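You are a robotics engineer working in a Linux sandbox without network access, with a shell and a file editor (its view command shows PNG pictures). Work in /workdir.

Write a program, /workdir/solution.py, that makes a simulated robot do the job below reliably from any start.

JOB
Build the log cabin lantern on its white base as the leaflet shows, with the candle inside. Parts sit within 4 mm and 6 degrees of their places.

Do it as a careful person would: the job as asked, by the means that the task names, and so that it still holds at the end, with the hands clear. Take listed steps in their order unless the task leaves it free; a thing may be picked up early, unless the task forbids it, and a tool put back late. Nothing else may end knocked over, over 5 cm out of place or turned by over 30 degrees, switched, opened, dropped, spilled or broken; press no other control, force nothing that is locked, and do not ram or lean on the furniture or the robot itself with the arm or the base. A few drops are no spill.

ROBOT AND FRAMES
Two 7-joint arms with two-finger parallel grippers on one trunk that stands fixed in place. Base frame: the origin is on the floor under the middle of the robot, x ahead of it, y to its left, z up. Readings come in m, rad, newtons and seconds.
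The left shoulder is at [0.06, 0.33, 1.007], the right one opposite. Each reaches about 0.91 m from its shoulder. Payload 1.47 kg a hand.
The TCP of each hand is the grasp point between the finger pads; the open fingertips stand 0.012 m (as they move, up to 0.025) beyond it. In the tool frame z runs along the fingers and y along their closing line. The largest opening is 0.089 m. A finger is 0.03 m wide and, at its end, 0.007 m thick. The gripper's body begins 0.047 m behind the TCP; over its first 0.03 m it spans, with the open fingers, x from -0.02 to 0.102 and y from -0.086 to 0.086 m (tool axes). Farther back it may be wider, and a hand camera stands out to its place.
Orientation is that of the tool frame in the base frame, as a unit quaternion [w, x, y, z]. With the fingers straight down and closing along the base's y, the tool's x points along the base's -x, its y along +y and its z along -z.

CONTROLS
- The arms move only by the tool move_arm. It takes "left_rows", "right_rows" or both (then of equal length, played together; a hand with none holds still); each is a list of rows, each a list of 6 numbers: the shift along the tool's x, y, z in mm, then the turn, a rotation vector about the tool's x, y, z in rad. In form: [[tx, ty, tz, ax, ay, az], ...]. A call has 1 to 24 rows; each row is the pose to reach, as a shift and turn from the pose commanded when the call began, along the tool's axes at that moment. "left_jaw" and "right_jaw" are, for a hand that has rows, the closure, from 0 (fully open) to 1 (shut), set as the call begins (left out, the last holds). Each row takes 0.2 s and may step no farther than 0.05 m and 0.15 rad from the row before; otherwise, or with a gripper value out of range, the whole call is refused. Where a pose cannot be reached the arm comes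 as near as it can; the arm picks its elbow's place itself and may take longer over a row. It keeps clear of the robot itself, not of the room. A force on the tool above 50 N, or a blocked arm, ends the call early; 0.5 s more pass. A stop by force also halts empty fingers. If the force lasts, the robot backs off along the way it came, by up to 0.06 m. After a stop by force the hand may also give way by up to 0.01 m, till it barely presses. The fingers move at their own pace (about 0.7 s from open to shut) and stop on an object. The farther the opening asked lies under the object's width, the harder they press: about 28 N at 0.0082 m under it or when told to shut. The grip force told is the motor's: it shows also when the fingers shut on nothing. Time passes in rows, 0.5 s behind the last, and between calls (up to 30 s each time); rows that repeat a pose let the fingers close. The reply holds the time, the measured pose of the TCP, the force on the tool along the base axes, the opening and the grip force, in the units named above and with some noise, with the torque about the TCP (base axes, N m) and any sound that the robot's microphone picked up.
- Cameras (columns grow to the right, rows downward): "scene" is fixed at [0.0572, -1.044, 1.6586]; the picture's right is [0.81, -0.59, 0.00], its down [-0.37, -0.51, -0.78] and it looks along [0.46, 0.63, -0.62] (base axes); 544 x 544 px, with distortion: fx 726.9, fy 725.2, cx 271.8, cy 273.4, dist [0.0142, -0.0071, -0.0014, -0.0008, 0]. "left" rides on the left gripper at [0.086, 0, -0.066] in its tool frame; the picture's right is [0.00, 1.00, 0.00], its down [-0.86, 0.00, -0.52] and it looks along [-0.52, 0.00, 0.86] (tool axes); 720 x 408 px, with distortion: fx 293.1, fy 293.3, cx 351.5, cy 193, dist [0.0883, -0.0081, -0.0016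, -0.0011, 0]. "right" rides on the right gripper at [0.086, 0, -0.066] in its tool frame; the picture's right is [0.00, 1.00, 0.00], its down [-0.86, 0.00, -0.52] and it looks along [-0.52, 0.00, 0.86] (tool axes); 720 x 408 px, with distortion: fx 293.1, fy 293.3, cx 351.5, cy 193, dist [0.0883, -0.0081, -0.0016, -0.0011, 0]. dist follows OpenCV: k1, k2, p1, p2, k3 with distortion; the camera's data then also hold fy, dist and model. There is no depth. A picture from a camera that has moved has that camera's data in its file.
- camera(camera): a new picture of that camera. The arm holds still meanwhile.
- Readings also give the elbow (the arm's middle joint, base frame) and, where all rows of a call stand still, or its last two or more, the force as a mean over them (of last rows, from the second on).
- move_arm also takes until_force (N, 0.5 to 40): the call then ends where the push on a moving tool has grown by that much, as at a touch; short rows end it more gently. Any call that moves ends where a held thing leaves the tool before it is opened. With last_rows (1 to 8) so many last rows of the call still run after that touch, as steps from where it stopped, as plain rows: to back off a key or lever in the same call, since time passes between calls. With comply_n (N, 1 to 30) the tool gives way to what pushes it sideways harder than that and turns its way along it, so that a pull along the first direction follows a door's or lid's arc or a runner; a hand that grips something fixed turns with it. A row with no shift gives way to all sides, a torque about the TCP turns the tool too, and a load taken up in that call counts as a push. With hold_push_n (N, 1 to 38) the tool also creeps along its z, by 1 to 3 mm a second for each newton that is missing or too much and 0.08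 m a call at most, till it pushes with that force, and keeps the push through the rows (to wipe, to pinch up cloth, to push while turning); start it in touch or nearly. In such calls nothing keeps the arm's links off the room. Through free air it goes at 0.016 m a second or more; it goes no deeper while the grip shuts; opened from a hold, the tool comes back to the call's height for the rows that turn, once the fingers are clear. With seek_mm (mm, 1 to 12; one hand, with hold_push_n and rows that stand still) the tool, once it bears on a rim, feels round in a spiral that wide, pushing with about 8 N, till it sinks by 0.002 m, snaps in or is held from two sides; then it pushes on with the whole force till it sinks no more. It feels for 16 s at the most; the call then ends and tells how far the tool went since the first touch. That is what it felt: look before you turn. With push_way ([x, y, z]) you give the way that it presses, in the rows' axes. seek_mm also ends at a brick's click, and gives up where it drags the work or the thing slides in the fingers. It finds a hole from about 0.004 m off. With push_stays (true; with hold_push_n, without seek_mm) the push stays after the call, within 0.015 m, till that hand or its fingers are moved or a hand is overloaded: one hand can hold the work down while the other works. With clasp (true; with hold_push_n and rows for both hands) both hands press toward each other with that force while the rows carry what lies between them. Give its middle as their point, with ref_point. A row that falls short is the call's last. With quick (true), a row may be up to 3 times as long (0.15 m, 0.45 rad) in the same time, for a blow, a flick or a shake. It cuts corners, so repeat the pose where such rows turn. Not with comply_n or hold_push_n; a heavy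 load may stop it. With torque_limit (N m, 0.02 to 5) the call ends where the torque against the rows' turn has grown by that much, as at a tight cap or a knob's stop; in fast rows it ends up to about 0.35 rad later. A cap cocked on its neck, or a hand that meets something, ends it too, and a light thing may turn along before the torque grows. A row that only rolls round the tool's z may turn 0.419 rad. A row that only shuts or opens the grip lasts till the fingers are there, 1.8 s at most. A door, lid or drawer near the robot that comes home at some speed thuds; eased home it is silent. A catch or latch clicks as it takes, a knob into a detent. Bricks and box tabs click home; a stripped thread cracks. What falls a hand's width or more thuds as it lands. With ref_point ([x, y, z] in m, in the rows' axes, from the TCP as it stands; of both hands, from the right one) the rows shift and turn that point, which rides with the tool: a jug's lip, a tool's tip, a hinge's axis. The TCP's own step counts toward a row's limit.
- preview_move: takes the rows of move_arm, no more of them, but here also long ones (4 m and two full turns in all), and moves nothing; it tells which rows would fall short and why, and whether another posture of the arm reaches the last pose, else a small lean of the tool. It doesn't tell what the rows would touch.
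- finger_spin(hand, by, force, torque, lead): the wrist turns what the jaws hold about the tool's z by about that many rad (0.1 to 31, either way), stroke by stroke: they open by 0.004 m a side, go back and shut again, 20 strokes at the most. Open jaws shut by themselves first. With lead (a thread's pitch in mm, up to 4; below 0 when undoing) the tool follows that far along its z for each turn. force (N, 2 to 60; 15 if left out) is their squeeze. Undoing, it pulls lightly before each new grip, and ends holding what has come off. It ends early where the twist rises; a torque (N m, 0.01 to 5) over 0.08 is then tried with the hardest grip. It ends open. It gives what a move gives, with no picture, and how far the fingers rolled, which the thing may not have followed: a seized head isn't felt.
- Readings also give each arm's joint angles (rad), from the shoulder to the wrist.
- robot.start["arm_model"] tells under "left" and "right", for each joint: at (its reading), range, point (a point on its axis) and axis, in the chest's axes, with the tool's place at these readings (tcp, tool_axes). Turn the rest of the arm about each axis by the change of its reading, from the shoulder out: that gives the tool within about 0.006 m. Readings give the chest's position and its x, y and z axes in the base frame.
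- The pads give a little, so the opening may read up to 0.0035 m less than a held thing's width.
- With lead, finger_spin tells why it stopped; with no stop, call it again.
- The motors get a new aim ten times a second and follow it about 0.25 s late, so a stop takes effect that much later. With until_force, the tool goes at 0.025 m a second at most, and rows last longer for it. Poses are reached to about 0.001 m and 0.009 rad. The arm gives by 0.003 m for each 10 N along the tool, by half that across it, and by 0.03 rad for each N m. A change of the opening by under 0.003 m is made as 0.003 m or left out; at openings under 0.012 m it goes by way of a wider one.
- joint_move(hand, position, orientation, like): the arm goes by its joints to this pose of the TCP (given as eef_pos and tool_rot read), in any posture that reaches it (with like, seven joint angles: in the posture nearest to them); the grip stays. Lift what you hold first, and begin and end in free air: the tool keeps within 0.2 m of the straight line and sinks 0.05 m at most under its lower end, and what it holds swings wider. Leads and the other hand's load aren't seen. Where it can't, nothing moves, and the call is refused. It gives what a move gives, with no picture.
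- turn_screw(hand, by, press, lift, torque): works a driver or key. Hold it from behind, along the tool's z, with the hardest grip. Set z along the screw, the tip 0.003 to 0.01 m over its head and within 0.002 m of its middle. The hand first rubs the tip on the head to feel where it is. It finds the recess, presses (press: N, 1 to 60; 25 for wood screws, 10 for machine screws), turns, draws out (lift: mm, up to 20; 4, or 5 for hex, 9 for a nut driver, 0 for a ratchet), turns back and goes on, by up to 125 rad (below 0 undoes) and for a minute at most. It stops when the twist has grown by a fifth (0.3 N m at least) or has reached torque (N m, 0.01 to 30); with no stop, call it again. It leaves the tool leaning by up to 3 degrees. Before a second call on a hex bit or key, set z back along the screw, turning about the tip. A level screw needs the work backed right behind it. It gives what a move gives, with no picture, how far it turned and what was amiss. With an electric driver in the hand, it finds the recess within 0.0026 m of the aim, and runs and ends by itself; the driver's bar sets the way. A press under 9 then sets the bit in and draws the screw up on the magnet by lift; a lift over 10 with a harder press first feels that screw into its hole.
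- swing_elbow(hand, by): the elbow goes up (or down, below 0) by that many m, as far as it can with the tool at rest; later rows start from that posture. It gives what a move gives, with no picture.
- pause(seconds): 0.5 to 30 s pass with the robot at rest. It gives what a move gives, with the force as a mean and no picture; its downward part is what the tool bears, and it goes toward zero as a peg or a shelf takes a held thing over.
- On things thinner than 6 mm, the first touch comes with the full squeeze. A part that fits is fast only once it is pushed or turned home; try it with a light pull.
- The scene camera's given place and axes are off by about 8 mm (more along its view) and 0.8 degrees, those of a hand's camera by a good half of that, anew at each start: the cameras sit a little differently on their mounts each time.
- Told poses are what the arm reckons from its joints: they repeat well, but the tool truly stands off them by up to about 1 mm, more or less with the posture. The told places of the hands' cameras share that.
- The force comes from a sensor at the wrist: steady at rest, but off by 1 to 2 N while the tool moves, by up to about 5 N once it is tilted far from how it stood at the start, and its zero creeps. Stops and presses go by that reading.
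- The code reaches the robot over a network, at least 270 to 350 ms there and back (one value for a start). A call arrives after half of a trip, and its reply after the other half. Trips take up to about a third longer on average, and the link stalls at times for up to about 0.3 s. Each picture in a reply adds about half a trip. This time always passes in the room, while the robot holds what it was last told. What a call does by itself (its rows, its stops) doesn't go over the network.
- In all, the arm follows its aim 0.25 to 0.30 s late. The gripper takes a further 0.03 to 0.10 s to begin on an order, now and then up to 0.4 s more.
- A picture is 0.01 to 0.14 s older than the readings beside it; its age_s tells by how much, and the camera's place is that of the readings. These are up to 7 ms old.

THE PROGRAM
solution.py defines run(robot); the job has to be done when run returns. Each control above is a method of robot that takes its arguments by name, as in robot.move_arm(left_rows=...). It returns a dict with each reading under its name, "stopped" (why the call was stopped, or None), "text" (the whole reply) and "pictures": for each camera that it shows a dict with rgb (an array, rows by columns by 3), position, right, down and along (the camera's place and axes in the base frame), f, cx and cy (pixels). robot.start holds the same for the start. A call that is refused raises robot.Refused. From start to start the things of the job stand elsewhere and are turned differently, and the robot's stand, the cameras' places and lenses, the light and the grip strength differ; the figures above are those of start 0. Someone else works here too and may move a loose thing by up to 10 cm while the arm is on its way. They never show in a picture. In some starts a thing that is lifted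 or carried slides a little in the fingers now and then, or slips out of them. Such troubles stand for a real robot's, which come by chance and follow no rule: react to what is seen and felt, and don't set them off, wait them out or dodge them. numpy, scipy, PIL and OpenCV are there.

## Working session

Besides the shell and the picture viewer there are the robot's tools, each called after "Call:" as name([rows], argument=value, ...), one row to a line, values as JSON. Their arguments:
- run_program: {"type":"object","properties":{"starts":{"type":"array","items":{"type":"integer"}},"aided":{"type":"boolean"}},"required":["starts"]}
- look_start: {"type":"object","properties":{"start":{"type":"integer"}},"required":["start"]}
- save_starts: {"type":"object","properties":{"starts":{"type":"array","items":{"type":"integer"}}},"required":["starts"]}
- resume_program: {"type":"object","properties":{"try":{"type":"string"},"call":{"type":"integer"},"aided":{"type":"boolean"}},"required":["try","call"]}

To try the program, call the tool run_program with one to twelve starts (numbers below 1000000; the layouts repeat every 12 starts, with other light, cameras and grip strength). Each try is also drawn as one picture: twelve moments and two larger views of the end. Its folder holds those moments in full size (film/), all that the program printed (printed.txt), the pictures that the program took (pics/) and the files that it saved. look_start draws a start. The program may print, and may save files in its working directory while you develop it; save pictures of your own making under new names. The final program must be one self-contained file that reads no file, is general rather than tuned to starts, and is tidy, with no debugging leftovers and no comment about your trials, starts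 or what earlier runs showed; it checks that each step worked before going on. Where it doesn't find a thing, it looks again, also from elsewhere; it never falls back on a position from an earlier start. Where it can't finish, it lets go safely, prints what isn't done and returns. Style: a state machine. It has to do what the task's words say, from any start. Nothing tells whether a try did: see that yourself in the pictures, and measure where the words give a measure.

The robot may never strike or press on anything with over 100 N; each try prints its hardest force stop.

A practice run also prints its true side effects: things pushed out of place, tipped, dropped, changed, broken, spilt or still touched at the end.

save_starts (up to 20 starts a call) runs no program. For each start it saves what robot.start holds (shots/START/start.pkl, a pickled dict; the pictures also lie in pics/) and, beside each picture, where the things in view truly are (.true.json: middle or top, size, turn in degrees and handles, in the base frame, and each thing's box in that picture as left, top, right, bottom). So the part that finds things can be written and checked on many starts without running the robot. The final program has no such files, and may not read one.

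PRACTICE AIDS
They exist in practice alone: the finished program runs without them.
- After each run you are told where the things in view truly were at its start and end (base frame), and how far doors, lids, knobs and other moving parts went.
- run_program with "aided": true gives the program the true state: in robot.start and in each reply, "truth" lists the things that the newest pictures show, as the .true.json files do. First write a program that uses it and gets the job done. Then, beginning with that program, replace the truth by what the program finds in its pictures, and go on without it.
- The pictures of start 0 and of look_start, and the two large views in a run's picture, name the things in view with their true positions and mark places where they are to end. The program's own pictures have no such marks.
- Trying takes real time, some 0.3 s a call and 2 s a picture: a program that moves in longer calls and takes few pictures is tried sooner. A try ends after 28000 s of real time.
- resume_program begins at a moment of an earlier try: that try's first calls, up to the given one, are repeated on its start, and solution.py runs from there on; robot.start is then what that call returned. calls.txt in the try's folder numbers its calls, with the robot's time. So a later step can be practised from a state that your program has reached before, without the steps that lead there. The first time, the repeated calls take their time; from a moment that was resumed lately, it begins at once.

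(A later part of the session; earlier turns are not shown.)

```bash
cd /workdir && cat src/f_search.py
```

```text
# --------------------------------------------------------------------------------------
# Finding parts in pictures
# --------------------------------------------------------------------------------------

FARTHEST = 965  # no hand reaches a part whose middle lies farther ahead
LOOK_ALIKES = {"pale log": "short log", "short log": "pale log"}


def ground_votes(pictures, colour):
    """A grid over the table, and in how many pictures each cell has this colour."""
    cells = np.mgrid[200:1400:4, -1100:1100:4].transpose(1, 2, 0)
    votes = np.zeros(cells.shape[:2], int)
    for picture in pictures:
        pixels, inside = picture.pixels(np.dstack([cells, np.full(votes.shape, TABLE)]))
        u, v = (pixels[inside] / 2).astype(int).T
        votes[inside] += picture.odds[colour, v, u] > 0.5
    return cells, votes


def largest_patch(cells, chosen, counted):
    """The convex outline of the connected patch of chosen cells that has most counted ones."""
    labels, _ = ndimage.label(ndimage.binary_opening(chosen, iterations=2))
    sizes = np.bincount(labels[counted & (labels > 0)], minlength=1)
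    if sizes.max() < 300:
        return None
    points = cells[labels == sizes.argmax()]
    return points[ConvexHull(points).vertices]


def find_mat(pictures):
    cells, votes = ground_votes(pictures, MAT)
    return largest_patch(cells, votes > 0, within(cells, WORK_AREA))


def find_leaflet(pictures, mat, known):
    """The leaflet, from the foot of the cream patch that hides the mat in every picture."""
    cells, cream = ground_votes(pictures, CREAM)
    hidden = (ground_votes(pictures, MAT)[1] < cream / 2) & within(cells, mat)
    outline = largest_patch(cells, ndimage.binary_closing(hidden, iterations=3), cream > 0)
    if outline is None:
        return None
    outline = cv2.approxPolyDP(outline[:, None].astype(np.int32), 10, True)[:, 0]
    sides = np.roll(outline, -1, 0) - outline
    foot = sides[:, 1].argmin()
    slant = np.degrees(np.arctan2(sides[foot, 0], -sides[foot, 1]))
    leaflet = Thing("leaflet", pose((*(outline[foot] + sides[foot] / 2), TABLE)) @ turn(EZ, slant))
    places = np.array([leaflet.pose @ pose(y * EY) for y in range(-200, 201, 4)])
    scores, seen = Search(pictures, known).colour_score(leaflet.shape, places, 2500)
    leaflet.put(places[np.argmax(scores * seen)])
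    fit(pictures, [leaflet], {leaflet: spread((10, 10, 0.1), (0.1, 0.1, 3))}, (12, 8, 5, 4, 3), known)
    return leaflet


def find_base(pictures, mat):
    search = Search(pictures, [])
    for _ in range(4):
        bases = [Thing("base", place) for place in search.propose("base", lambda p: within(p, mat), "upright")]
        bases += [Thing("base", base.pose @ turn(EZ, 180)) for base in bases]
        for base in bases:
            fit(pictures, [base], {base: spread((20, 20, 0.1), (0.02, 0.02, 10))}, (30, 30, 20, 12, 8, 6))
        scores = [search.colour_score(base.shape, base.pose[None], 600)[0][0] for base in bases]
        if max(scores, default=0) > 0.55:
            return bases[np.argmax(scores)]
    return None


def cells_of(points):
    """The cells of a height map that lie under the points."""
    return tuple(np.clip((points[..., i] + 800 * i) // 2, 0, 799).astype(int) for i in (0, 1))


def height_map(things):
    heights = np.full((800, 800), TABLE)
    for thing in things:
        points = apply(thing.pose, np.vstack([thing.shape.skin, thing.shape.points]))
        np.maximum.at(heights, cells_of(points), points[:, 2])
    return heights


def at_rest(thing, others):
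    """Whether the table and the other things bear a thing that lies like this."""
    points = apply(thing.pose, thing.shape.cloud)
    gaps = points[:, 2] - TABLE
    for other in others:
        if np.linalg.norm(other.middle - thing.middle) < other.shape.radius + thing.shape.radius:
            gaps = np.minimum(gaps, other.shape.distance(apply(inverse(other.pose), points)))
    contacts = points[gaps < max(gaps.min(), 0) + 1.5] - apply(thing.pose, thing.shape.skin.mean(0))
    return abs(gaps.min()) < 4.5 and (contacts @ circle(1, 0).T).max(0).min() > -5


def find_mount(picture):
    """Sets how far the camera is shifted on its hand, from the open fingers in its picture."""
    fingers = Thing("fingers", picture.tool.pose, Shape(hand_solids(WIDEST)[:4]))
    robot, picture.robot = picture.robot, []
    fit([picture], [fingers], {picture.mount: spread(4, 0.01)}, (40, 30, 20, 12, 8, 4, 3))
    picture.robot, picture.mount.nominal = robot, picture.mount.local


class Search:
    """Judges poses of a part against pictures, given the other things that are known."""

    def __init__(self, pictures, known):
        self.pictures, self.known = pictures, list(known)
        self.drawn = [picture.render(known)[:2] for picture in pictures]
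        self.chance = np.random.default_rng(len(known))

    def add(self, thing):
        self.known.append(thing)
        for picture, (depth, colour) in zip(self.pictures, self.drawn):
            new_depth, new_colour, _ = picture.render([thing])
            colour[new_depth < depth] = new_colour[new_depth < depth]
            np.minimum(depth, new_depth, out=depth)

    def colour_score(self, shape, poses, count=160):
        """How well each pose's skin matches unexplained colour, and how many views' worth of it shows.

        Grey stands out from the mat only where it faces up.
        """
        skin, facing, colours = shape.skin[:count], shape.facing[:count], shape.colours[:count]
        total, seen = np.zeros((2, len(poses)))
        for picture, (depth, colour) in zip(self.pictures, self.drawn):
            into = (inverse(picture.pose) @ poses).astype(np.float32)
            middles = into[:, :3, :3] @ shape.middle + into[:, :3, 3]
            near = np.flatnonzero(np.all(np.abs(middles[:, :2]) < middles[:, 2:] * [1.2, 0.7] + shape.radius, 1))
            turns = into[near, :3, :3].transpose(0, 2, 1)
            points = skin.astype(np.float32) @ turns + into[near, None, :3, 3]
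            area = np.maximum(-np.sum(facing.astype(np.float32) @ turns * unit(points), 2), 0)
            area *= (colours != GREY) | (poses[near, 2, :3] @ facing.T > 0.4)
            pixels, inside = picture.project(points)
            u, v = np.where(inside[..., None], pixels / 2 + 0.5, 0).astype(int).transpose(2, 0, 1)
            gap, odds = depth[v, u] - points[..., 2], picture.odds[colours, v, u]
            odds = np.where(colour[v, u] == colours, np.where(gap < 6, -0.5, np.minimum(odds, 0.4)), odds)
            share = area * inside * (gap > -4) / (area.sum(1, keepdims=True) + 1e-6)
            total[near] += np.sum(share * odds, 1)
            seen[near] += share.sum(1)
        return total / (seen + 0.15), seen

    @staticmethod
    def _lay(shape, poses, relief):
        """Raises or lowers each pose till the part touches the height map.

        Gives the poses, and by how far each one's middle overhangs what would bear it.
        """
        points = shape.cloud[::len(shape.cloud) // 300 + 1] @ poses[:, :3, :3].transpose(0, 2, 1)
        gaps = points[..., 2] + poses[:, 2:3, 3] - relief[cells_of(points + poses[:, None, :3, 3])]
        poses = poses.copy()
        poses[:, 2, 3] -= gaps.min(1)
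        points -= (poses[:, :3, :3] @ shape.skin.mean(0))[:, None]
        slack = 6 * (gaps - gaps.min(1, keepdims=True))
        borne = np.min([(points @ way - slack).max(1) for way in circle(1, 0, sides=12)], axis=0)
        return poses, np.maximum(-borne - 5, 0)

    def _scatter(self, kind, count, lying):
        """Random poses that put a point of the part on a pixel of its colour."""
        shape, chance, rays = shape_of(kind), self.chance, []
        for picture, (depth, colour) in zip(self.pictures, self.drawn):
            spots = (picture.odds[shape.colour] > 0.6) & (colour != BLACK) & (colour != shape.colour)
            spots &= (colour == MAT) | (lying == "piled")
            ways = picture.rays[ndimage.binary_erosion(spots)] @ picture.pose[:3, :3].T
            rays.append(np.c_[np.tile(picture.pose[:3, 3], (len(ways), 1)), ways][ways[:, 2] < -0.2])
        rays = np.vstack(rays)
        if not len(rays):
            return np.zeros((0, 4, 4))
        eyes, ways = np.split(chance.choice(rays, count), 2, axis=1)
        poses = from_twists(chance.uniform(0, 2 * np.pi, (count, 1)) * np.r_[0, 0, 0, EZ])
        if lying == "piled":
            tilts = chance.normal(size=(count, 6)) * spread(0, (40, 40, 0)) * chance.random((count, 1)) ** 2
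            poses = poses @ from_twists(tilts)
        if lying != "upright":
            fallen = chance.random(count) < (0.6 if lying == "piled" else 1)
            poses[fallen] = poses[fallen] @ chance.choice(rests_of(kind), fallen.sum())
        poses[:, 2, 3] += TABLE + (lying == "piled") * 160 * chance.random(count) ** 1.5
        anchors = chance.choice(shape.skin[shape.colours == shape.colour], count)
        anchors = np.einsum("nij,nj->ni", poses[:, :3, :3], anchors) + poses[:, :3, 3]
        poses[:, :3, 3] += eyes + ways * (anchors[:, 2:] - eyes[:, 2:]) / ways[:, 2:] - anchors
        return poses

    def propose(self, kind, allowed, lying, count=4):
        """The best few distinct poses by colour, among those whose middles `allowed` accepts.

        A part may be sought lying "upright" or "fallen" on the table, or "piled" on anything.
        """
        shape, piled = shape_of(kind), lying == "piled"
        relief = ndimage.grey_erosion(ndimage.grey_closing(height_map(self.known), 5), 2) if piled else None

        def judge(poses, samples):
            poses, overhangs = self._lay(shape, poses, relief) if piled else (poses, 0)
            middles = poses[:, :3, :3] @ shape.middle + poses[:, :3, 3]
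            refused = ~allowed(middles) | (middles[:, 0] > FARTHEST)
            return poses, self.colour_score(shape, poses, samples)[0] - overhangs / 200 - refused

        poses = self._scatter(kind, 200000 if piled else 20000, lying)
        middles = poses[:, :3, :3] @ shape.middle + poses[:, :3, 3]
        chosen = allowed(middles) & (middles[:, 0] < FARTHEST)
        if piled:
            highest = ndimage.maximum_filter(relief, int(shape.radius))[cells_of(middles)]
            chosen &= highest > np.maximum(middles[:, 2] - 40, TABLE)
        poses = poses[chosen][:{"upright": 700, "fallen": 1500, "piled": 12000}[lying]]
        if not len(poses):
            return []
        poses, scores = judge(poses, 80)
        freedom = np.r_[1, 1, 0, np.array([2 * piled, 2 * piled, 1]) / shape.radius] * np.sqrt(shape.radius / 80)
        for size, keep in ((14, 24), (12, 20), (10, 16), (7, 12), (5, 8), (3, 5), (2, 3), (1.2, 2)) * (1 + piled):
            poses = self._distinct(shape, poses, scores, (keep + count) * (1 + 2 * piled))
            moves = from_twists((self.chance.normal(size=(len(poses), 16, 6)) * size * freedom
                                 * (np.arange(16) > 0)[:, None]).reshape(-1, 6))
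            poses = np.repeat(poses, 16, axis=0)
            middles = poses[:, :3, :3] @ shape.middle + poses[:, :3, 3]
            moves[:, :3, 3] += middles - np.einsum("nij,nj->ni", moves[:, :3, :3], middles)
            poses, scores = judge(moves @ poses, 160)
        return list(self._distinct(shape, poses[scores > 0.05], scores[scores > 0.05], count))

    @staticmethod
    def _distinct(shape, poses, scores, count):
        poses = poses[np.argsort(-scores)]
        marks = np.c_[poses[:, :3, :3] @ shape.middle + poses[:, :3, 3], 25 * poses[:, 2, :3] * [1, 0, 1]]
        chosen, left = [], np.arange(len(poses))
        while len(left) and len(chosen) < count:
            chosen.append(left[0])
            left = left[np.linalg.norm(marks[left] - marks[left[0]], axis=1) > 6 + shape.radius / 4]
        return poses[chosen]

    def align(self, thing, sizes, pivot=None):
        """Moves a thing, by up to about twice these sizes of twist about a pivot, onto edges and colour."""
        shape, views = thing.shape, []
        pivot = pose(shape.middle) if pivot is None else pivot
        for picture in self.pictures:
            index = picture.outlines([thing], self.known)[0]
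            lengthwise = np.abs(shape.tangents[index, 0]) > 0.999
            index = np.r_[index[lengthwise][:50], index[~lengthwise][:70]]
            if len(index) > 10:
                ends = apply(thing.pose, shape.points[index] + 0.5 * np.array([[[0]], [[1]]]) * shape.tangents[index])
                x, y = unit(np.diff(picture.pixels(ends)[0], axis=0)[0]).T
                views.append((picture, shape.points[index], np.c_[y * y - x * x, -2 * x * y]))
        if not views:
            return
        twists = np.zeros((1, 6))
        for scale, children, keep in ((1, 500, 12), (0.4, 30, 8), (0.2, 30, 4), (0.1, 30, 2), (0.04, 40, 1)):
            steps = self.chance.normal(size=(len(twists), children, 6)) * (np.arange(children) > 0)[:, None]
            twists = (twists[:, None] + steps * scale * sizes).reshape(-1, 6)
            poses = thing.pose @ pivot @ from_twists(twists) @ inverse(pivot)
            edges = 0
            for picture, points, directions in views:
                into = inverse(picture.pose) @ poses
                pixels = picture.project(points @ into[:, :3, :3].transpose(0, 2, 1) + into[:, None, :3, 3])[0]
                edges += np.sum(cv2.remap(picture.grain, pixels.astype(np.float32), None, cv2.INTER_LINEAR)
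                                * directions, axis=(1, 2))
            scores = edges / sum(len(view[1]) for view in views) + 0.7 * self.colour_score(shape, poses)[0]
            scores -= 0.006 * np.sum((twists / np.maximum(sizes, 1e-6)) ** 2, 1)
            best = np.argsort(-scores)[:keep]
            twists = twists[best]
        thing.put(poses[best[0]])

    def settle(self, thing, lying):
        """Sharpens a rough pose and gives its support."""
        if lying == "piled":
            self.align(thing, spread(3, (10, 3, 3)))
        elif lying == "upright":
            self.align(thing, spread((4, 2, 0), (0, 0, 2)))
        else:
            self.align(thing, spread(1.5, (6, 1.5, 1.5)))
        sizes = spread((2, 2, 0.2), (0.1, 0.1, 2)) if lying == "upright" else spread(1.5, (8, 2, 2))
        fit(self.pictures, [thing], {thing: sizes}, (3, 2, 1.5), self.known)
        return self.support(thing)

    def find_roll(self, log):
        """A log can lie rolled by any angle: sets the one at which its ends and notches match best."""
        def score(trial):
            total = 0
            for picture in self.pictures:
                index = picture.outlines([trial], self.known)[0]
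                index = index[np.abs(trial.shape.points[index, 0]) > trial.shape.radius - 40]
                if len(index) > 3:
                    _, _, offsets, weights = picture.match(trial, index, 2)
                    total += np.sum(weights * np.exp(-(offsets / 0.9) ** 2) - 0.25)
            return total

        trials = [log]
        for roll in range(0, 180, 10):
            trials.append(Thing(log.kind, pose(-COURSE * EZ)))
            axis = trials[-1].carrier = Guess(log.pose @ pose(COURSE * EZ) @ turn(EX, roll))
            fit(self.pictures, trials[-1:], {axis: spread(1, (4, 0.5, 0.5))}, (3, 2, 1.5), self.known)
        alike = np.array([abs(trial.pose[:3, 2] @ log.pose[:3, 2]) > 0.99 for trial in trials])
        best = np.argmax([score(trial) for trial in trials] + 8 * alike)
        if not alike[best]:
            log.put(trials[best].pose)

    def collect(self, kinds, allowed, lying, bar, hints=()):
        """Finds as many as it can of the listed kinds, best supported first, and adds them to the known.

        Where there are hints, only poses near those are tried.
        """
        pool = [Thing(hint.kind, hint.pose) for hint in hints] or [
            Thing(kind, place) for kind in dict.fromkeys(kinds)
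            for place in self.propose(kind, allowed, lying, kinds.count(kind) + 2)]
        supports = {thing: self.settle(thing, lying) for thing in pool}
        supports.update({hint: self.support(hint) for hint in hints})
        wanted, found = list(kinds), []
        for thing in sorted(supports, key=lambda t: -supports[t].worth):
            if not (supports[thing].clears(bar - 0.1) and self.support(thing).clears(bar - 0.1)):
                continue
            rivals = {thing: self.support(thing)}
            if LOOK_ALIKES.get(thing.kind) in wanted:
                for x in (-20, 20):
                    rival = Thing(LOOK_ALIKES[thing.kind], thing.pose @ pose(x * EX))
                    rivals[rival] = self.settle(rival, lying)
            if lying == "upright":
                rivals = {t: s for t, s in rivals.items() if allowed(apply(t.pose, 0.9 * t.shape.corners)).all()}
            else:
                rivals = {t: s for t, s in rivals.items() if at_rest(t, self.known)}
            best = max(rivals, key=lambda t: rivals[t].worth, default=None)
            if best and best.kind in wanted and rivals[best].clears(bar):
                if best.kind.endswith("log"):
                    self.find_roll(best)
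                wanted.remove(best.kind)
                found.append(best)
                self.add(best)
        return found

    def support(self, thing):
        """The share of its edges that the pictures bear out, its colour score, and how much of it shows."""
        hits, counts = np.zeros(2), np.zeros(2)
        for picture in self.pictures:
            index = picture.outlines([thing], self.known)[0]
            if len(index) > 5:
                _, _, offsets, weights = picture.match(thing, index, 2)
                lengthwise = (np.abs(thing.shape.tangents[index, 0]) > 0.999).astype(int)
                hits += np.bincount(lengthwise, np.minimum(2 * weights, 1) * (np.abs(offsets) < 0.9), 2)
                counts += np.bincount(lengthwise, minlength=2)
        share = np.min((hits + 10 * hits.sum() / (counts.sum() + 10)) / (counts + 10))
        colour, seen = self.colour_score(thing.shape, thing.pose[None], 600)
        return Support(share, colour[0], seen[0])


@dataclass
class Support:
    edges: float
    colour: float
    seen: float

    @property
    def worth(self):
        return self.edges + 0.5 * self.colour

    def clears(self, bar):
        return self.edges >= bar - 0.1 and self.worth >= bar + 0.2 and self.seen > 0.3

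    @property
    def absent(self):
        return self.seen > 0.2 and self.worth < 0.5
```

```bash
cd /workdir && cat src/h_plan.py
```

```text
# --------------------------------------------------------------------------------------
# Planning: free ways for the arm, and transfers of a part
# --------------------------------------------------------------------------------------

PLAY = 9  # how much wider than a part the fingers open to take it or let it go
LIFT = 40
SAG = {"gable": 30, "tree": 18, "ridge": 10}  # how far a part can slide down and still be held


class Room:
    """The table and some things on it, as obstacles."""

    FAR = 40.0

    def __init__(self, things):
        self.clouds = [apply(thing.pose, thing.shape.cloud) for thing in things]
        self.middles = np.array([thing.middle for thing in things]).reshape(-1, 3)
        self.radii = np.array([thing.shape.radius for thing in things])

    def _near(self, middles, radii, limit):
        spans = np.linalg.norm(self.middles[:, None] - middles, axis=2) - self.radii[:, None] - radii
        return np.vstack([np.zeros((0, 3))] + [self.clouds[i] for i in np.flatnonzero(spans.min(1) < limit)])

    def gap(self, place, solids, limit=FAR, table=True):
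        """The least distance from the solids, at this pose, to anything; at most the limit."""
        middles, radii = np.array([s.middle for s in solids]), np.array([s.radius for s in solids])
        corners = np.vstack([s.corners for s in solids])
        points = apply(inverse(place), self._near(apply(place, middles), radii, limit))
        points = points[np.all((points > corners.min(0) - limit) & (points < corners.max(0) + limit), 1)]
        least = min(limit, apply(place, corners)[:, 2].min() - TABLE) if table else limit
        for solid in solids:
            close = points[np.sum((points - solid.middle) ** 2, 1) < (solid.radius + max(least, 0)) ** 2]
            least = min(least, solid.distance(close).min(initial=limit))
        return least

    def forearm_gap(self, elbow, wrist):
        middles = np.linspace(wrist, elbow, 8)
        points = self._near(middles, np.full(8, 60), self.FAR)[::4]
        spans = np.linalg.norm(points[:, None] - middles, axis=2)
        return min(spans.min(initial=np.inf), middles[:, 2].min() - TABLE) - 60


class Router:
    """Finds postures to pass through, by the joints, with the hand and its load clear of the room."""

    LEVERS = np.array([700, 700, 450, 450, 330, 330, 130])

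    def __init__(self, room, arm, load=None, margin=18):
        self.room, self.chain, self.margin = room, arm.chain, margin
        self.hand, self.load = hand_solids(round(arm.opening)), load
        self.in_hand = load and inverse(arm.tool.pose) @ load.pose

    def gap(self, joints):
        tool, elbow, wrist = self.chain.place(joints)
        gaps = [self.room.gap(tool, self.hand), self.room.forearm_gap(elbow, wrist)]
        if self.load:
            gaps += [self.room.gap(shifted(tool @ self.in_hand, -sag * EZ), self.load.shape.solids)
                     for sag in {0, SAG.get(self.load.kind, 0)}]
        return min(gaps)

    def length(self, start, end):
        """The farthest that any point of the hand can go between two postures."""
        return np.abs(end - start) @ self.LEVERS

    def clear(self, start, end):
        """Whether the way keeps the margin; near an end it may be as close as that end is."""
        length, done = self.length(start, end) + 1, 0
        first, last = self.gap(start), self.gap(end)
        while done < length:
            needed = min(self.margin, first + 0.04 * done, last + 0.04 * (length - done)) - 2
            room = self.gap(start + (end - start) * done / length) - needed
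            if room < 0:
                return False
            done += 12 + 1.5 * room
        return True

    def withdrawn(self, joints, lowest):
        """Free postures near this one, with the tool raised over that height and drawn toward the shoulder."""
        tool, found = self.chain.place(joints)[0], []
        inward = unit((self.chain.shoulder - tool[:3, 3]) * [1, 1, 0])
        for rise, pull in itertools.product((30, 60, 100, 160, 250), (0, 80, 170)):
            high = shifted(tool, max(lowest + rise - tool[2, 3], 0) * EZ + pull * inward)
            high = shifted(high, max(14 - self.chain.spare(high), 0) * 1.3 * inward)
            posture = self.chain.posture(high, joints, 6)[0]
            if posture is not None and self.length(joints, posture) > 20 and self.gap(posture) > self.margin:
                found.append(posture)
        return found

    def halfway(self, start, end):
        """Free postures about halfway between two, with the tool raised."""
        a, b = (self.chain.place(joints)[0] for joints in (start, end))
        turned_half = self.chain.place((start + end) / 2)[0][:3, :3]
        tools = [pose((a + b)[:3, 3] / 2 + rise * EZ, rotation)
                 for rise in (80, 200) for rotation in (between(a, b, 0.5)[:3, :3], turned_half)]
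        postures = [self.chain.posture(tool, (start + end) / 2, 3)[0] for tool in tools]
        return [joints for joints in postures if joints is not None and self.gap(joints) > self.margin]

    def route(self, start, end):
        """The postures to go through, the end included; None where no way was found."""
        if self.clear(start, end):
            return [end]
        lowest = min(self.chain.place(joints)[0][2, 3] for joints in (start, end))
        ups, downs = ([[]] + [[q] for q in self.withdrawn(joints, lowest)] for joints in (start, end))
        ways = [[start, *up, *down, end] for up in ups for down in downs][1:]
        ways += [[start, *up, middle, *down, end] for middle in self.halfway(start, end) for up in ups for down in downs]
        known = {}
        for way in sorted(ways, key=lambda way: sum(200 + self.length(a, b) for a, b in zip(way, way[1:]))):
            for a, b in sorted(zip(way, way[1:]), key=lambda leg: self.length(*leg)):
                if (id(a), id(b)) not in known:
                    known[id(a), id(b)] = self.clear(a, b)
                if not known[id(a), id(b)]:
                    break
            else:
                return way[1:]
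        return None


@dataclass
class Access:
    """How a hand gets to a part's place: the tool's pose there, and the poses and postures
    in free air from which it comes and to which it goes, empty and loaded."""

    tool: np.ndarray
    strain: float
    empty: np.ndarray
    empty_joints: np.ndarray
    loaded: np.ndarray
    loaded_joints: np.ndarray
    aloft: bool


@dataclass(eq=False)
class Transfer:
    planner: "Planner"
    part: Thing
    arm: Arm
    hold: np.ndarray
    width: float
    pick: Access
    goal: np.ndarray
    drop: Access
    cost: float


def cheapest(plans):
    return min(filter(None, plans), key=lambda plan: plan.cost, default=None)


class Planner:
    """Plans transfers of one part among the other things, unlike those that have failed.

    The part is not laid down near the point `shun`.
    """

    def __init__(self, arms, part, others, mat, failed, shun=None):
        self.arms, self.part, self.others, self.mat, self.failed = arms, part, others, mat, failed
        self.room, self.shun = Room(others), shun

    @staticmethod
    def rough_costs(arm, places, holds):
        """For each place and hold: the strain by reach and view alone; inf where the table is in the way."""
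        tools = places[:, None] @ holds.tools
        lowest = np.empty(tools.shape[:2])
        for width in np.unique(holds.widths):
            corners = np.vstack([s.corners for s in hand_solids(round(width))[:4] + hand_solids(round(width))[6:8]])
            rows = tools[:, holds.widths == width, 2]
            lowest[:, holds.widths == width] = (rows[..., :3] @ corners.T).min(-1) + rows[..., 3]
        spare = arm.chain.spare(tools)
        costs = stretch(spare) + (np.maximum(70 - tools[..., 2, :3] @ CAMERA[:3, 3], 0) / 30) ** 2
        return np.where((spare > 6) & (lowest > TABLE + 0.3), costs, np.inf)

    def access(self, arm, place, hold, width, near=None, aloft=False):
        """None where the hand cannot take or leave the part at this place with this hold."""
        tool, hand = place @ hold, hand_solids(round(min(width + PLAY, WIDEST)))
        room = Room([Thing(self.part.kind, place)])
        if self.room.gap(tool, hand[:4], 9) < (8 if aloft else 0.2) or room.gap(tool, hand[4:], 6) < 3:
            return None
        leeway = self.room.gap(tool, hand[4:], 16)
        if leeway < (12 if aloft else 4):
            return None
        joints, strain = arm.chain.posture(tool, near, 0.15)
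        if joints is None or self.room.forearm_gap(*arm.chain.place(joints)[1:]) < 10:
            return None
        lift = 0 if aloft else LIFT + SAG.get(self.part.kind, 0)
        loaded = shifted(tool, lift * EZ)
        loaded_joints, loaded_strain = arm.chain.posture(loaded, joints, 10)
        if loaded_joints is None or np.abs(loaded_joints - joints).max() > 0.6:
            return None
        if min(self.room.gap(shifted(tool, share * lift * EZ), hand, 3) for share in (0.25, 0.6, 1)) < 1:
            return None
        upward, wanted = unit(EZ - tool[2, 1] * tool[:3, 1]), 25 if aloft else 12
        for way in (-tool[:3, 2],) if aloft else (upward, unit(upward - tool[:3, 2]), -tool[:3, 2]):
            for distance in range(10, 120, 10):
                empty = shifted(tool, distance * way)
                gap = min(r.gap(empty, hand, wanted + 2) for r in (room, self.room))
                if gap < 1.5 or gap > wanted:
                    break
            empty_joints, empty_strain = arm.chain.posture(empty, joints, 10) if gap > wanted else (None, 0)
            if empty_joints is not None and np.abs(empty_joints - joints).max() < 0.6:
                strain = max(strain, loaded_strain, empty_strain) + ((16 - leeway) / 5) ** 2
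                return Access(tool, strain, empty, empty_joints, loaded, loaded_joints, aloft)
        return None

    def best(self, start, goals, extras, holds, vet=lambda transfer, index: 0.0, aloft=(False, False), arms=None):
        """The cheapest transfer from the start to one of the goals, each of which has an extra cost.

        `vet` gives the further cost of a transfer that has been found to the goal of that index.
        `aloft` tells whether the start and the goals are places in the air.
        """
        options, arms = [], arms or self.arms
        for number, arm in enumerate(arms):
            at_start = self.rough_costs(arm, start[None], holds)[0] + holds.costs
            for failure in (plan for plan in self.failed if plan.arm is arm):
                tools = start @ holds.tools
                near = np.linalg.norm(tools[:, :3, 3] - failure.pick.tool[:3, 3], axis=1) < 50
                at_start += 3 * (near & (np.sum(tools[:, :3, :3] * failure.pick.tool[:3, :3], (1, 2)) > 2.8))
            usable = np.argsort(at_start)[:np.isfinite(at_start).sum()]
            turns = np.arccos(np.clip((np.sum(goals[:, :3, :3] * start[:3, :3], (1, 2)) - 1) / 2, -1, 1))
            costs = self.rough_costs(arm, goals, holds.only(usable)) + at_start[usable]
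            costs += (extras + 0.1 * turns ** 2)[:, None]
            goal, hold = np.nonzero(np.isfinite(costs))
            options.append(np.c_[costs[goal, hold], np.full(len(goal), number), goal, usable[hold]])
        options = np.vstack(options)
        picks, misses, best, checks = {}, Counter(), None, 800
        for cost, *indices in options[np.argsort(options[:, 0])]:
            number, goal, index = map(int, indices)
            arm, hold, width = arms[number], holds.tools[index], holds.widths[index]
            if checks < 0 or (best and cost > best.cost - 0.3):
                break
            if (number, index) not in picks:
                picks[number, index], checks = self.access(arm, start, hold, width, None, aloft[0]), checks - 0.3
            pick = picks[number, index]
            if pick is None or misses[number, index] > 40:
                continue
            drop, checks = self.access(arm, goals[goal], hold, width, pick.loaded_joints, aloft[1]), checks - 1
            misses[number, index] += 1
            if drop:
                cost += 0.5 * (pick.strain + drop.strain)
                cost += 0.1 * np.abs(pick.loaded_joints - drop.loaded_joints).max() ** 2
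                transfer = Transfer(self, self.part, arm, hold, width, pick, goals[goal], drop, cost)
                if best is None or cost < best.cost:
                    transfer.cost += vet(transfer, goal)
                if transfer.cost < (best.cost if best else np.inf):
                    best, checks = transfer, min(checks, 100)
        return best

    def direct(self, start, seat):
        holds, goals = holds_at(self.part.kind, start), seat @ symmetries_of(self.part.kind)
        return self.best(start, goals, np.zeros(len(goals)), holds.only(holds.exact))

    def free_places(self, rest, near):
        """Some poses on the mat, of the part lying like this, with room round them; and their costs."""
        room = 2 * ndimage.distance_transform_edt(height_map(self.others) <= TABLE)
        spots, places, costs = box(range(520, 800, 20), range(-600, 601, 20), [TABLE]), [], []
        for yaw in range(0, 360, 30):
            lying = turn(EZ, yaw) @ rest
            points = spots[:, None] + apply(lying, self.part.shape.skin[:60])
            gaps = room[cells_of(points)].min(1)
            cost = np.linalg.norm(spots - near, axis=1) / 300 + np.maximum(60 - gaps, 0) / 25
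            cost[(gaps < 22) | ~within(points, self.mat, 25).all(1)] = np.inf
            if self.shun is not None:
                cost += 3 * (np.linalg.norm(spots - self.shun, axis=1) < 220)
            for _ in range(6):
                if np.isfinite(cost.min()):
                    places.append(shifted(lying, spots[cost.argmin()]))
                    costs.append(cost.min())
                    cost[np.linalg.norm(spots - spots[cost.argmin()], axis=1) < 70] = np.inf
        return np.array(places).reshape(-1, 4, 4), np.array(costs)

    @cached_property
    def upright_places(self):
        return self.free_places(np.eye(4), self.part.middle)

    def aside(self):
        """A transfer that sets the part upright on a free place of the mat."""
        return self.best(self.part.pose, *self.upright_places, holds_at(self.part.kind, self.part.pose))

    def nearer(self):
        """A transfer that lays the part, as it lies now, where it is easier to reach."""
        start, rests = self.part.pose, rests_of(self.part.kind)
        rest = rests[np.argmax(rests[:, 2, :3] @ start[2, :3])]
        places, extras = self.free_places(rest, (600, start[1, 3], TABLE))
        return self.best(start, places, 3 * extras, holds_at(self.part.kind, start))

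    def taken_over(self, taker, place, hand):
        """A transfer out of another hand, which holds the part at this place, to the mat."""
        planner = Planner([taker], self.part, self.others + [hand], self.mat, self.failed)
        return planner.best(place, *self.upright_places, holds_of(self.part.kind), aloft=(True, False))

    def handed(self):
        """A transfer to a place in the air, from which the other hand can set the part upright on the mat."""
        start, shape, plans = self.part.pose, self.part.shape, []
        for giver, taker in itertools.permutations(self.arms):
            def vet(first, _):
                hand = Thing("hand", first.drop.tool, hand_shape(round(first.width)))
                second = self.taken_over(taker, first.goal, hand)
                return second.cost if second else np.inf

            places = np.array([pose(spot) @ turn(EX, tilt * giver.side) @ turn(EZ, yaw) @ pose(-shape.middle)
                               for spot in box((570, 630), (-200, 0, 200), (870, 920, 980))
                               for tilt in (0, 35, 70) for yaw in range(0, 360, 30)])
            places = places[[self.room.gap(place, shape.solids, 50) > 45 for place in places]]
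            extras = (places[:, 2, :3] @ shape.middle + places[:, 2, 3] - 870) / 80
            plans.append(self.best(start, places, extras, holds_at(self.part.kind, start), vet, (False, True), [giver]))
        return cheapest(plans)

    def staged(self, seat, spare_seats):
        """A transfer to a place (on the mat, or a spare seat) from which the part can go to its seat."""
        kind, start = self.part.kind, self.part.pose
        twins = symmetries_of(kind)
        places, extras = self.upright_places
        if len(spare_seats):
            places = np.vstack([places] + [place @ twins for place in spare_seats])
            extras = np.r_[extras, np.zeros(len(places) - len(extras))]
        onward = np.full(len(places), np.inf)
        holds = holds_of(kind).only(holds_of(kind).exact)
        for arm in self.arms:
            at_seat = self.rough_costs(arm, seat @ twins, holds).min(0) + holds.costs
            usable = np.argsort(at_seat)[:400]
            for twin in twins[::len(twins) // 2] if kind in ROUND else twins:
                costs = self.rough_costs(arm, places @ twin, holds.only(usable)) + at_seat[usable]
                onward = np.minimum(onward, costs.min(1, initial=np.inf))
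        places, extras, onward = (array[np.isfinite(onward)] for array in (places, extras, onward))

        @lru_cache(maxsize=None)
        def further(index):
            second = self.direct(places[index], seat)
            return second.cost - onward[index] if second else np.inf

        return self.best(start, places, 3 + extras + onward, holds_at(kind, start), lambda _, index: further(index))
```

```bash
cd /workdir && sed -n 1,330p src/i_job.py
```

```text
# --------------------------------------------------------------------------------------
# The job: a state machine. Each state does its step, checks it and gives the next state
# --------------------------------------------------------------------------------------

HOVER = 17  # how high over its seat a part is lined up
FLAT = spread((1.5, 1.5, 0.15), (0.1, 0.1, 1.5))
FREE = spread(1.0, (3, 1, 1))
SEATED = spread((0.5, 0.5, 0.2), (0.4, 0.15, 0.3))
SLIDE = spread((3, 0.2, 3), (0.7, 5, 0.5))


class Stuck(Exception):
    """The job cannot go on."""


def sits(part, place, slack=1.0):
    """Whether a part is at a place, whichever way round it lies."""
    twin = nearest_twin(part.kind, place, part.pose)
    points = part.shape.middle + 0.75 * (part.shape.corners - part.shape.middle)
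    off = apply(part.pose, points) - apply(twin, points)
    highest = 2.9 if part.kind in ("board", *ROUND) else 2.2
    return np.linalg.norm(off, axis=1).max() < 3.2 * slack and np.abs(off[:, 2]).max() < highest * slack


def lies_flat(part):
    return part.pose[2, 2] > 0.9995 and part.pose[2, 3] < TABLE + 1


def footprint(thing, x, y):
    return apply(thing.pose, box(x, y, [0]))[[0, 2, 3, 1], :2]


class Job:
    def __init__(self, robot):
        self.robot = robot
        self.arms = [Arm(robot, "left"), Arm(robot, "right")]
        self.steps = leaflet_steps()
        self.seats = [seat for step in self.steps for seat in step]
        self.base, self.mat, self.leaflet = None, None, None
        self.loose, self.lost = [], []
        self.seat, self.plan, self.held, self.watchers, self.final = None, None, None, [], False
        self.tries, self.failed, self.inspected = Counter(), [], []

    def run(self):
        state = self.survey
        try:
            while state:
                state = state()
        except (Stuck, self.robot.Refused) as trouble:
            print("Stopped:", trouble)
            self.let_go()
        missing = [seat.kind for seat in self.seats if seat.part is None]
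        print("Not in place: " + ", ".join(missing) if missing else "The lantern is built.")

    # What is known ---------------------------------------------------------------------

    @property
    def seated(self):
        return [seat.part for seat in self.seats if seat.part]

    @property
    def things(self):
        return [thing for thing in (self.base, self.leaflet, *self.seated, *self.loose) if thing]

    def besides(self, part):
        return [thing for thing in self.things if thing is not part]

    def other(self, arm):
        return self.arms[arm is self.arms[0]]

    def place_of(self, seat):
        """The seat's pose, shifted and turned as the parts that bear it are."""
        place, points, shifts = self.base.pose @ seat.local, [], []
        for under in (under for under in seat.on if under.part):
            meant = nearest_twin(under.kind, self.base.pose @ under.local, under.part.pose)
            points.append(apply(inverse(place), under.part.middle) * EX)
            moved = apply(under.part.pose @ inverse(meant), apply(place, points[-1]))
            shifts.append(apply(inverse(place), moved) - points[-1])
        if not points:
            return place
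        share = 0.5 if seat.kind.endswith("log") else 1.0
        yaw = (shifts[0][1] - shifts[-1][1]) / (points[0][0] - points[-1][0]) if len(points) > 1 else 0
        return place @ from_twist(share * np.r_[np.mean(shifts, axis=0)[:2], 0, 0, 0, yaw])

    def on_mat(self, points):
        result = within(points, self.mat)
        if self.leaflet:
            result &= ~within(points, footprint(self.leaflet, (12, 400), (-215, 215)))
        return result

    def bears(self, seat):
        return any(other.part and seat in other.on for other in self.seats)

    def seat_part(self, seat, part):
        self.loose.remove(part)
        seat.part = part
        part.ride(self.base)
        part.anchor()

    def unseat(self, part):
        part.ride(None)
        for seat in self.seats:
            if seat.part is part:
                seat.part = None
                self.loose.append(part)
        self.inspected = [other for other in self.inspected if other is not part]

    def lose(self, part):
        self.unseat(part)
        self.loose.remove(part)
        self.lost.append(part)
        self.held = None if self.held is part else self.held

    # Moving and looking ------------------------------------------------------------------

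    def travel(self, arm, joints):
        """Takes the arm to a posture by a free way. Gives whether it got there."""
        load = self.held if self.held and self.held.carrier is arm.grip else None
        room = Room(self.besides(load) + [self.other(arm).body()])
        routes = (Router(room, arm, load, margin).route(arm.joints, joints) for margin in (18, 10))
        route = next(filter(None, routes), None)
        if route is None or any(arm.swing(stop) for stop in route):
            return False
        return apart(arm.tool.pose, arm.chain.place(joints)[0])[0] < 12

    def park(self, arm):
        if apart(arm.tool.pose, arm.park)[0] > 20:
            for _ in range(3):
                if self.travel(arm, arm.chain.posture(arm.park, arm.joints, 0.1)[0]):
                    return
                arm.go(shifted(arm.tool.pose, (-10, 0, 40)), 4, until_force=10)
            raise Stuck(f"the {arm.name} arm cannot get out of the way")

    def look_from(self, arm, views):
        """Pictures from those of the views (eye, target, yaw) that the arm can get to."""
        self.park(self.other(arm))
        pictures = []
        for view in views:
            joints = arm.chain.posture(arm.view(*view), arm.joints, 0.1)[0]
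            if joints is not None and self.travel(arm, joints):
                if arm.opening < WIDEST - 10 and Room(self.things).gap(arm.tool.pose, hand_solids(WIDEST)) > 15:
                    arm.set_opening(WIDEST)
                pictures.append(arm.look(self.other(arm)))
                pictures[-1].read_colours(self.things)
        return pictures

    def look_all_over(self, arm, shift=0):
        side, y = arm.side, 35 * (arm.side - 1) + shift
        return self.look_from(arm, [((520, 300 * side + y, 1060), (570, 300 * side + y, TABLE), 0),
                                    ((700, 430 * side + y, 1020), (720, 300 * side + y, TABLE), -70 * side),
                                    ((660, 390 * side + y, 1060), (750, 380 * side + y, TABLE), 0),
                                    ((640, 130 * side + y, 1020), (730, 80 * side + y, TABLE), -20 * side)])

    def look_round(self, point):
        """Pictures of a point from above and from the sides."""
        point, pictures = np.r_[point[:2], min(point[2], TABLE + 60)], []
        x, y = np.clip(point[0] - 70, 480, 690), point[1]
        for arm in sorted(self.arms, key=lambda arm: np.linalg.norm(arm.tool.pose[:3, 3] - point)):
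            if y * arm.side > -220:
                pictures += self.look_from(arm, [((x, y + 40 * arm.side, 1070), point, 0),
                                                 ((x + 40, y + 170 * arm.side, 1030), point, -65 * arm.side),
                                                 ((x - 130, y + 90 * arm.side, 1000), point, -22 * arm.side)])
        return pictures

    def look_at_cabin(self, arm):
        """Pictures of the cabin from the front and from the arm's side."""
        middle = apply(self.base.pose @ CABIN, 70 * EZ)
        return self.look_from(arm, [(middle + (-215, 10 * arm.side, 130), middle, 0),
                                    (middle + (-120, 190 * arm.side, 140), middle, -58 * arm.side)])

    def sharpen(self, pictures, reaches=(5, 3, 2, 1.5), doubtful=()):
        """Fits the hands' poses and all known things to the pictures."""
        free = {picture.tool: spread(1.0, 0.12) for picture in pictures}
        free[self.base] = spread((1, 1, 0.1), (0.03, 0.03, 0.3))
        free.update({part: FREE if part in doubtful else SEATED for part in self.seated})
        for part in self.loose:
            free[part] = FLAT if lies_flat(part) else FREE
        if self.held:
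            arm = next(arm for arm in self.arms if arm.grip is self.held.carrier)
            free.update({self.held: spread(0.2, (1, 0.1, 0.1)), arm.grip: SLIDE, arm.tool: spread(1.0, 0.12)})
        fit(pictures, self.besides(self.leaflet), free, reaches, self.things)

    def check_base(self, pictures):
        """Where the base has been shifted, follows it with all that is built on it."""
        base, built, was = self.base, [self.base, *self.seated], self.base.pose
        judge = Search(pictures, self.besides(base))
        support = judge.support(base)
        if support.edges > 0.45 or support.seen < 0.12:
            return
        places = np.array([was @ pose((x, y, 0)) @ turn(EZ, yaw) for x, y, yaw in
                           box(range(-100, 101, 20), range(-100, 101, 20), range(-24, 25, 8))])
        search = Search(pictures, [thing for thing in self.things if thing not in built])
        scores = 3 * search.colour_score(base.shape, places, 500)[0]
        scores += sum(search.colour_score(part.shape, places @ part.local, 60)[0] for part in self.seated) / len(built)
        results = [(max(support.edges + 0.25, 0.6), was)]
        for place in [was, *places[np.argsort(-scores)[:6]]]:
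            base.put(place)
            fit(pictures, built, {base: spread((12, 12, 0.1), (0.02, 0.02, 6))}, (20, 14, 9, 6, 4, 3, 2), search.known)
            results.append((judge.support(base).edges, base.pose))
        base.put(max(results, key=lambda result: result[0])[1])

    def check_neighbours(self, pictures):
        """Counts as lost the loose parts that should show in the pictures and do not."""
        things = self.things
        odds, areas = sum(picture.agreement(things) for picture in pictures)
        for thing, total, area in zip(things, odds, areas):
            if thing in self.loose and thing is not self.held and area > 120 and total < -0.1 * area:
                if Search(pictures, self.besides(thing)).support(thing).absent:
                    self.lose(thing)

    def check_cabin(self, pictures):
        """From the top down, takes back as loose or lost what does not sit right."""
        for seat in reversed(self.seats):
            if seat.part and not self.bears(seat):
                part, known = seat.part, seat.part in self.inspected
                support = self.trace(pictures, part, spread(2, 2), gain=0.25 if known else 0.1)
                if support.absent and not (known and (support.colour > -0.1 or support.edges > 0.4)):
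                    self.lose(part)
                elif not sits(part, self.place_of(seat), 1.15 if known else 1):
                    self.unseat(part)
        for part in self.seated:
            part.anchor()

    def take_in(self, pictures, reaches=(5, 3, 2, 1.5), doubtful=()):
        if not pictures:
            raise Stuck("the camera cannot be brought to where it has to look")
        self.sharpen(pictures, reaches, doubtful)
        was = self.base.pose
        self.check_base(pictures)
        if apart(was, self.base.pose)[0] > 0.5:
            self.sharpen(pictures, reaches, doubtful)

    def trace(self, pictures, part, sizes, pivot=None, gain=0.04):
        """Gives a part's support. Where that is poor, the part is first sought near by: some times
        these sizes of twist about the pivot away."""
        search = Search(pictures, self.besides(part))
        support, place = search.support(part), part.pose
        for scale in (1, 2.5, 5):
            if support.edges > 0.6 or support.seen < 0.15:
                break
            trial = Thing(part.kind, place)
            search.align(trial, scale * sizes, pivot)
            fit(pictures, [trial], {trial: spread(0.5, 0.7)}, (3, 2, 1.5), search.known)
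            if search.support(trial).worth > support.worth + gain + 0.02 * scale:
                part.put(trial.pose)
                part.nominal = None
                self.sharpen(pictures, (3, 2, 1.5))
                support = search.support(part)
        return support

    def observe(self, arms, part):
        """Takes a picture with each of the arms, fits everything to them, and gives the support of one part."""
        sizes, pivot = spread((3, 3, 0), (0, 0, 2)) if lies_flat(part) else spread(1.6, 1.8), None
        if part is self.held:
            sizes, pivot = spread((3, 0.1, 3), (1, 4, 0.3)), inverse(part.local)
        pictures = [arm.look(self.other(arm)) for arm in arms]
        for picture in pictures:
            picture.read_colours(self.things)
        self.take_in(pictures)
        support = self.trace(pictures, part, sizes, pivot, 0.02)
        self.check_neighbours(pictures)
        return support

    def observe_held(self):
        """Sees whether the part has slid in the fingers.

        Its own hand's camera judges its distance poorly, so from that alone a slight change is not believed.
        """
        arm, part = self.plan.arm, self.held
        grip, local = arm.grip.local, part.local
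        support = self.observe(self.watchers, part)
        change = to_twist(arm.grip.local @ part.local @ inverse(grip @ local) @ grip)[:3] - grip[:3, 3]
        sight = unit(grip[:3, 3] - CAMERA[:3, 3])
        across, angle = np.linalg.norm(np.cross(change, sight)), apart(arm.grip.local @ part.local, grip @ local)[1]
        if self.watchers == [arm] and across < 1.2 and abs(change @ sight) < 2.5 and angle < 2:
            arm.grip.local, part.local = grip, local
        return support

    def post_watchers(self, place):
        """A hand does not see a board that it holds by the faces, nor the ridge's notches.
        For those, the other hand comes to watch the place."""
        plan, helper, target, views = self.plan, self.other(self.plan.arm), place[:3, 3], []
        if plan.part.kind == "board" and abs(plan.hold[2, 1]) > 0.9:
            views = [((-back, aside, 230), 0, yaw) for back, aside, yaw in box((90, 130), (110, 160), (40, 70, 0))]
        elif plan.part.kind == "ridge" and self.held and self.final:
            views = [((-210, aside, up), 25, aside / 4) for up in (95, 130) for aside in (20, 80, 140)]
        self.watchers = [plan.arm]
        for (x, y, z), below, yaw in views:
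            view = helper.view(target + (x, y * helper.side, z), target - below * EZ, -yaw * helper.side)
            joints, strain = helper.chain.posture(view, helper.joints, 0.1)
            if strain < 4 and self.travel(helper, joints):
                self.watchers = [plan.arm, helper] if below else [helper]
                break

    # States -----------------------------------------------------------------------------

    def survey(self):
        """Finds the cameras' true places, the mat, the base, the leaflet and the parts."""
        pictures = []
        for shift in (0, 50, -50):
            for arm in self.arms:
                new = self.look_all_over(arm, shift)
                if new and not shift:
                    find_mount(new[len(new) // 2])
                pictures += new
            self.mat = find_mat(pictures)
            self.base = None if self.mat is None else find_base(pictures, self.mat)
            if self.base:
                break
        else:
            raise Stuck("the base was not found")
        mounts = {arm.mount: spread((0.1, 0.1, 0.5), 0.5) for arm in self.arms}
        fit(pictures, [self.base], {**mounts, self.base: spread((8, 8, 0.3), (0.05, 0.05, 3))}, (6, 5, 4, 3, 2))
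        self.leaflet = find_leaflet(pictures, self.mat, [self.base])
        self.lost = [Thing(seat.kind, self.base.pose) for seat in self.seats]
        for _ in range(4):
            self.gather(pictures, "upright", 0.55)
            free = {arm.mount: spread((0.3, 0.3, 0.5), 0.5) for arm in self.arms}
            free.update({picture.tool: spread(0.7, 0.08) for picture in pictures})
            free.update({thing: FLAT for thing in self.besides(self.leaflet)})
            fit(pictures, self.besides(self.leaflet), free, (4, 3, 2, 1.5), self.things)
            if not self.lost:
                break
        return self.choose

    def gather(self, pictures, lying, bar, hints=()):
        """Finds lost parts in the pictures."""
        kinds = [part.kind for part in self.lost]
```

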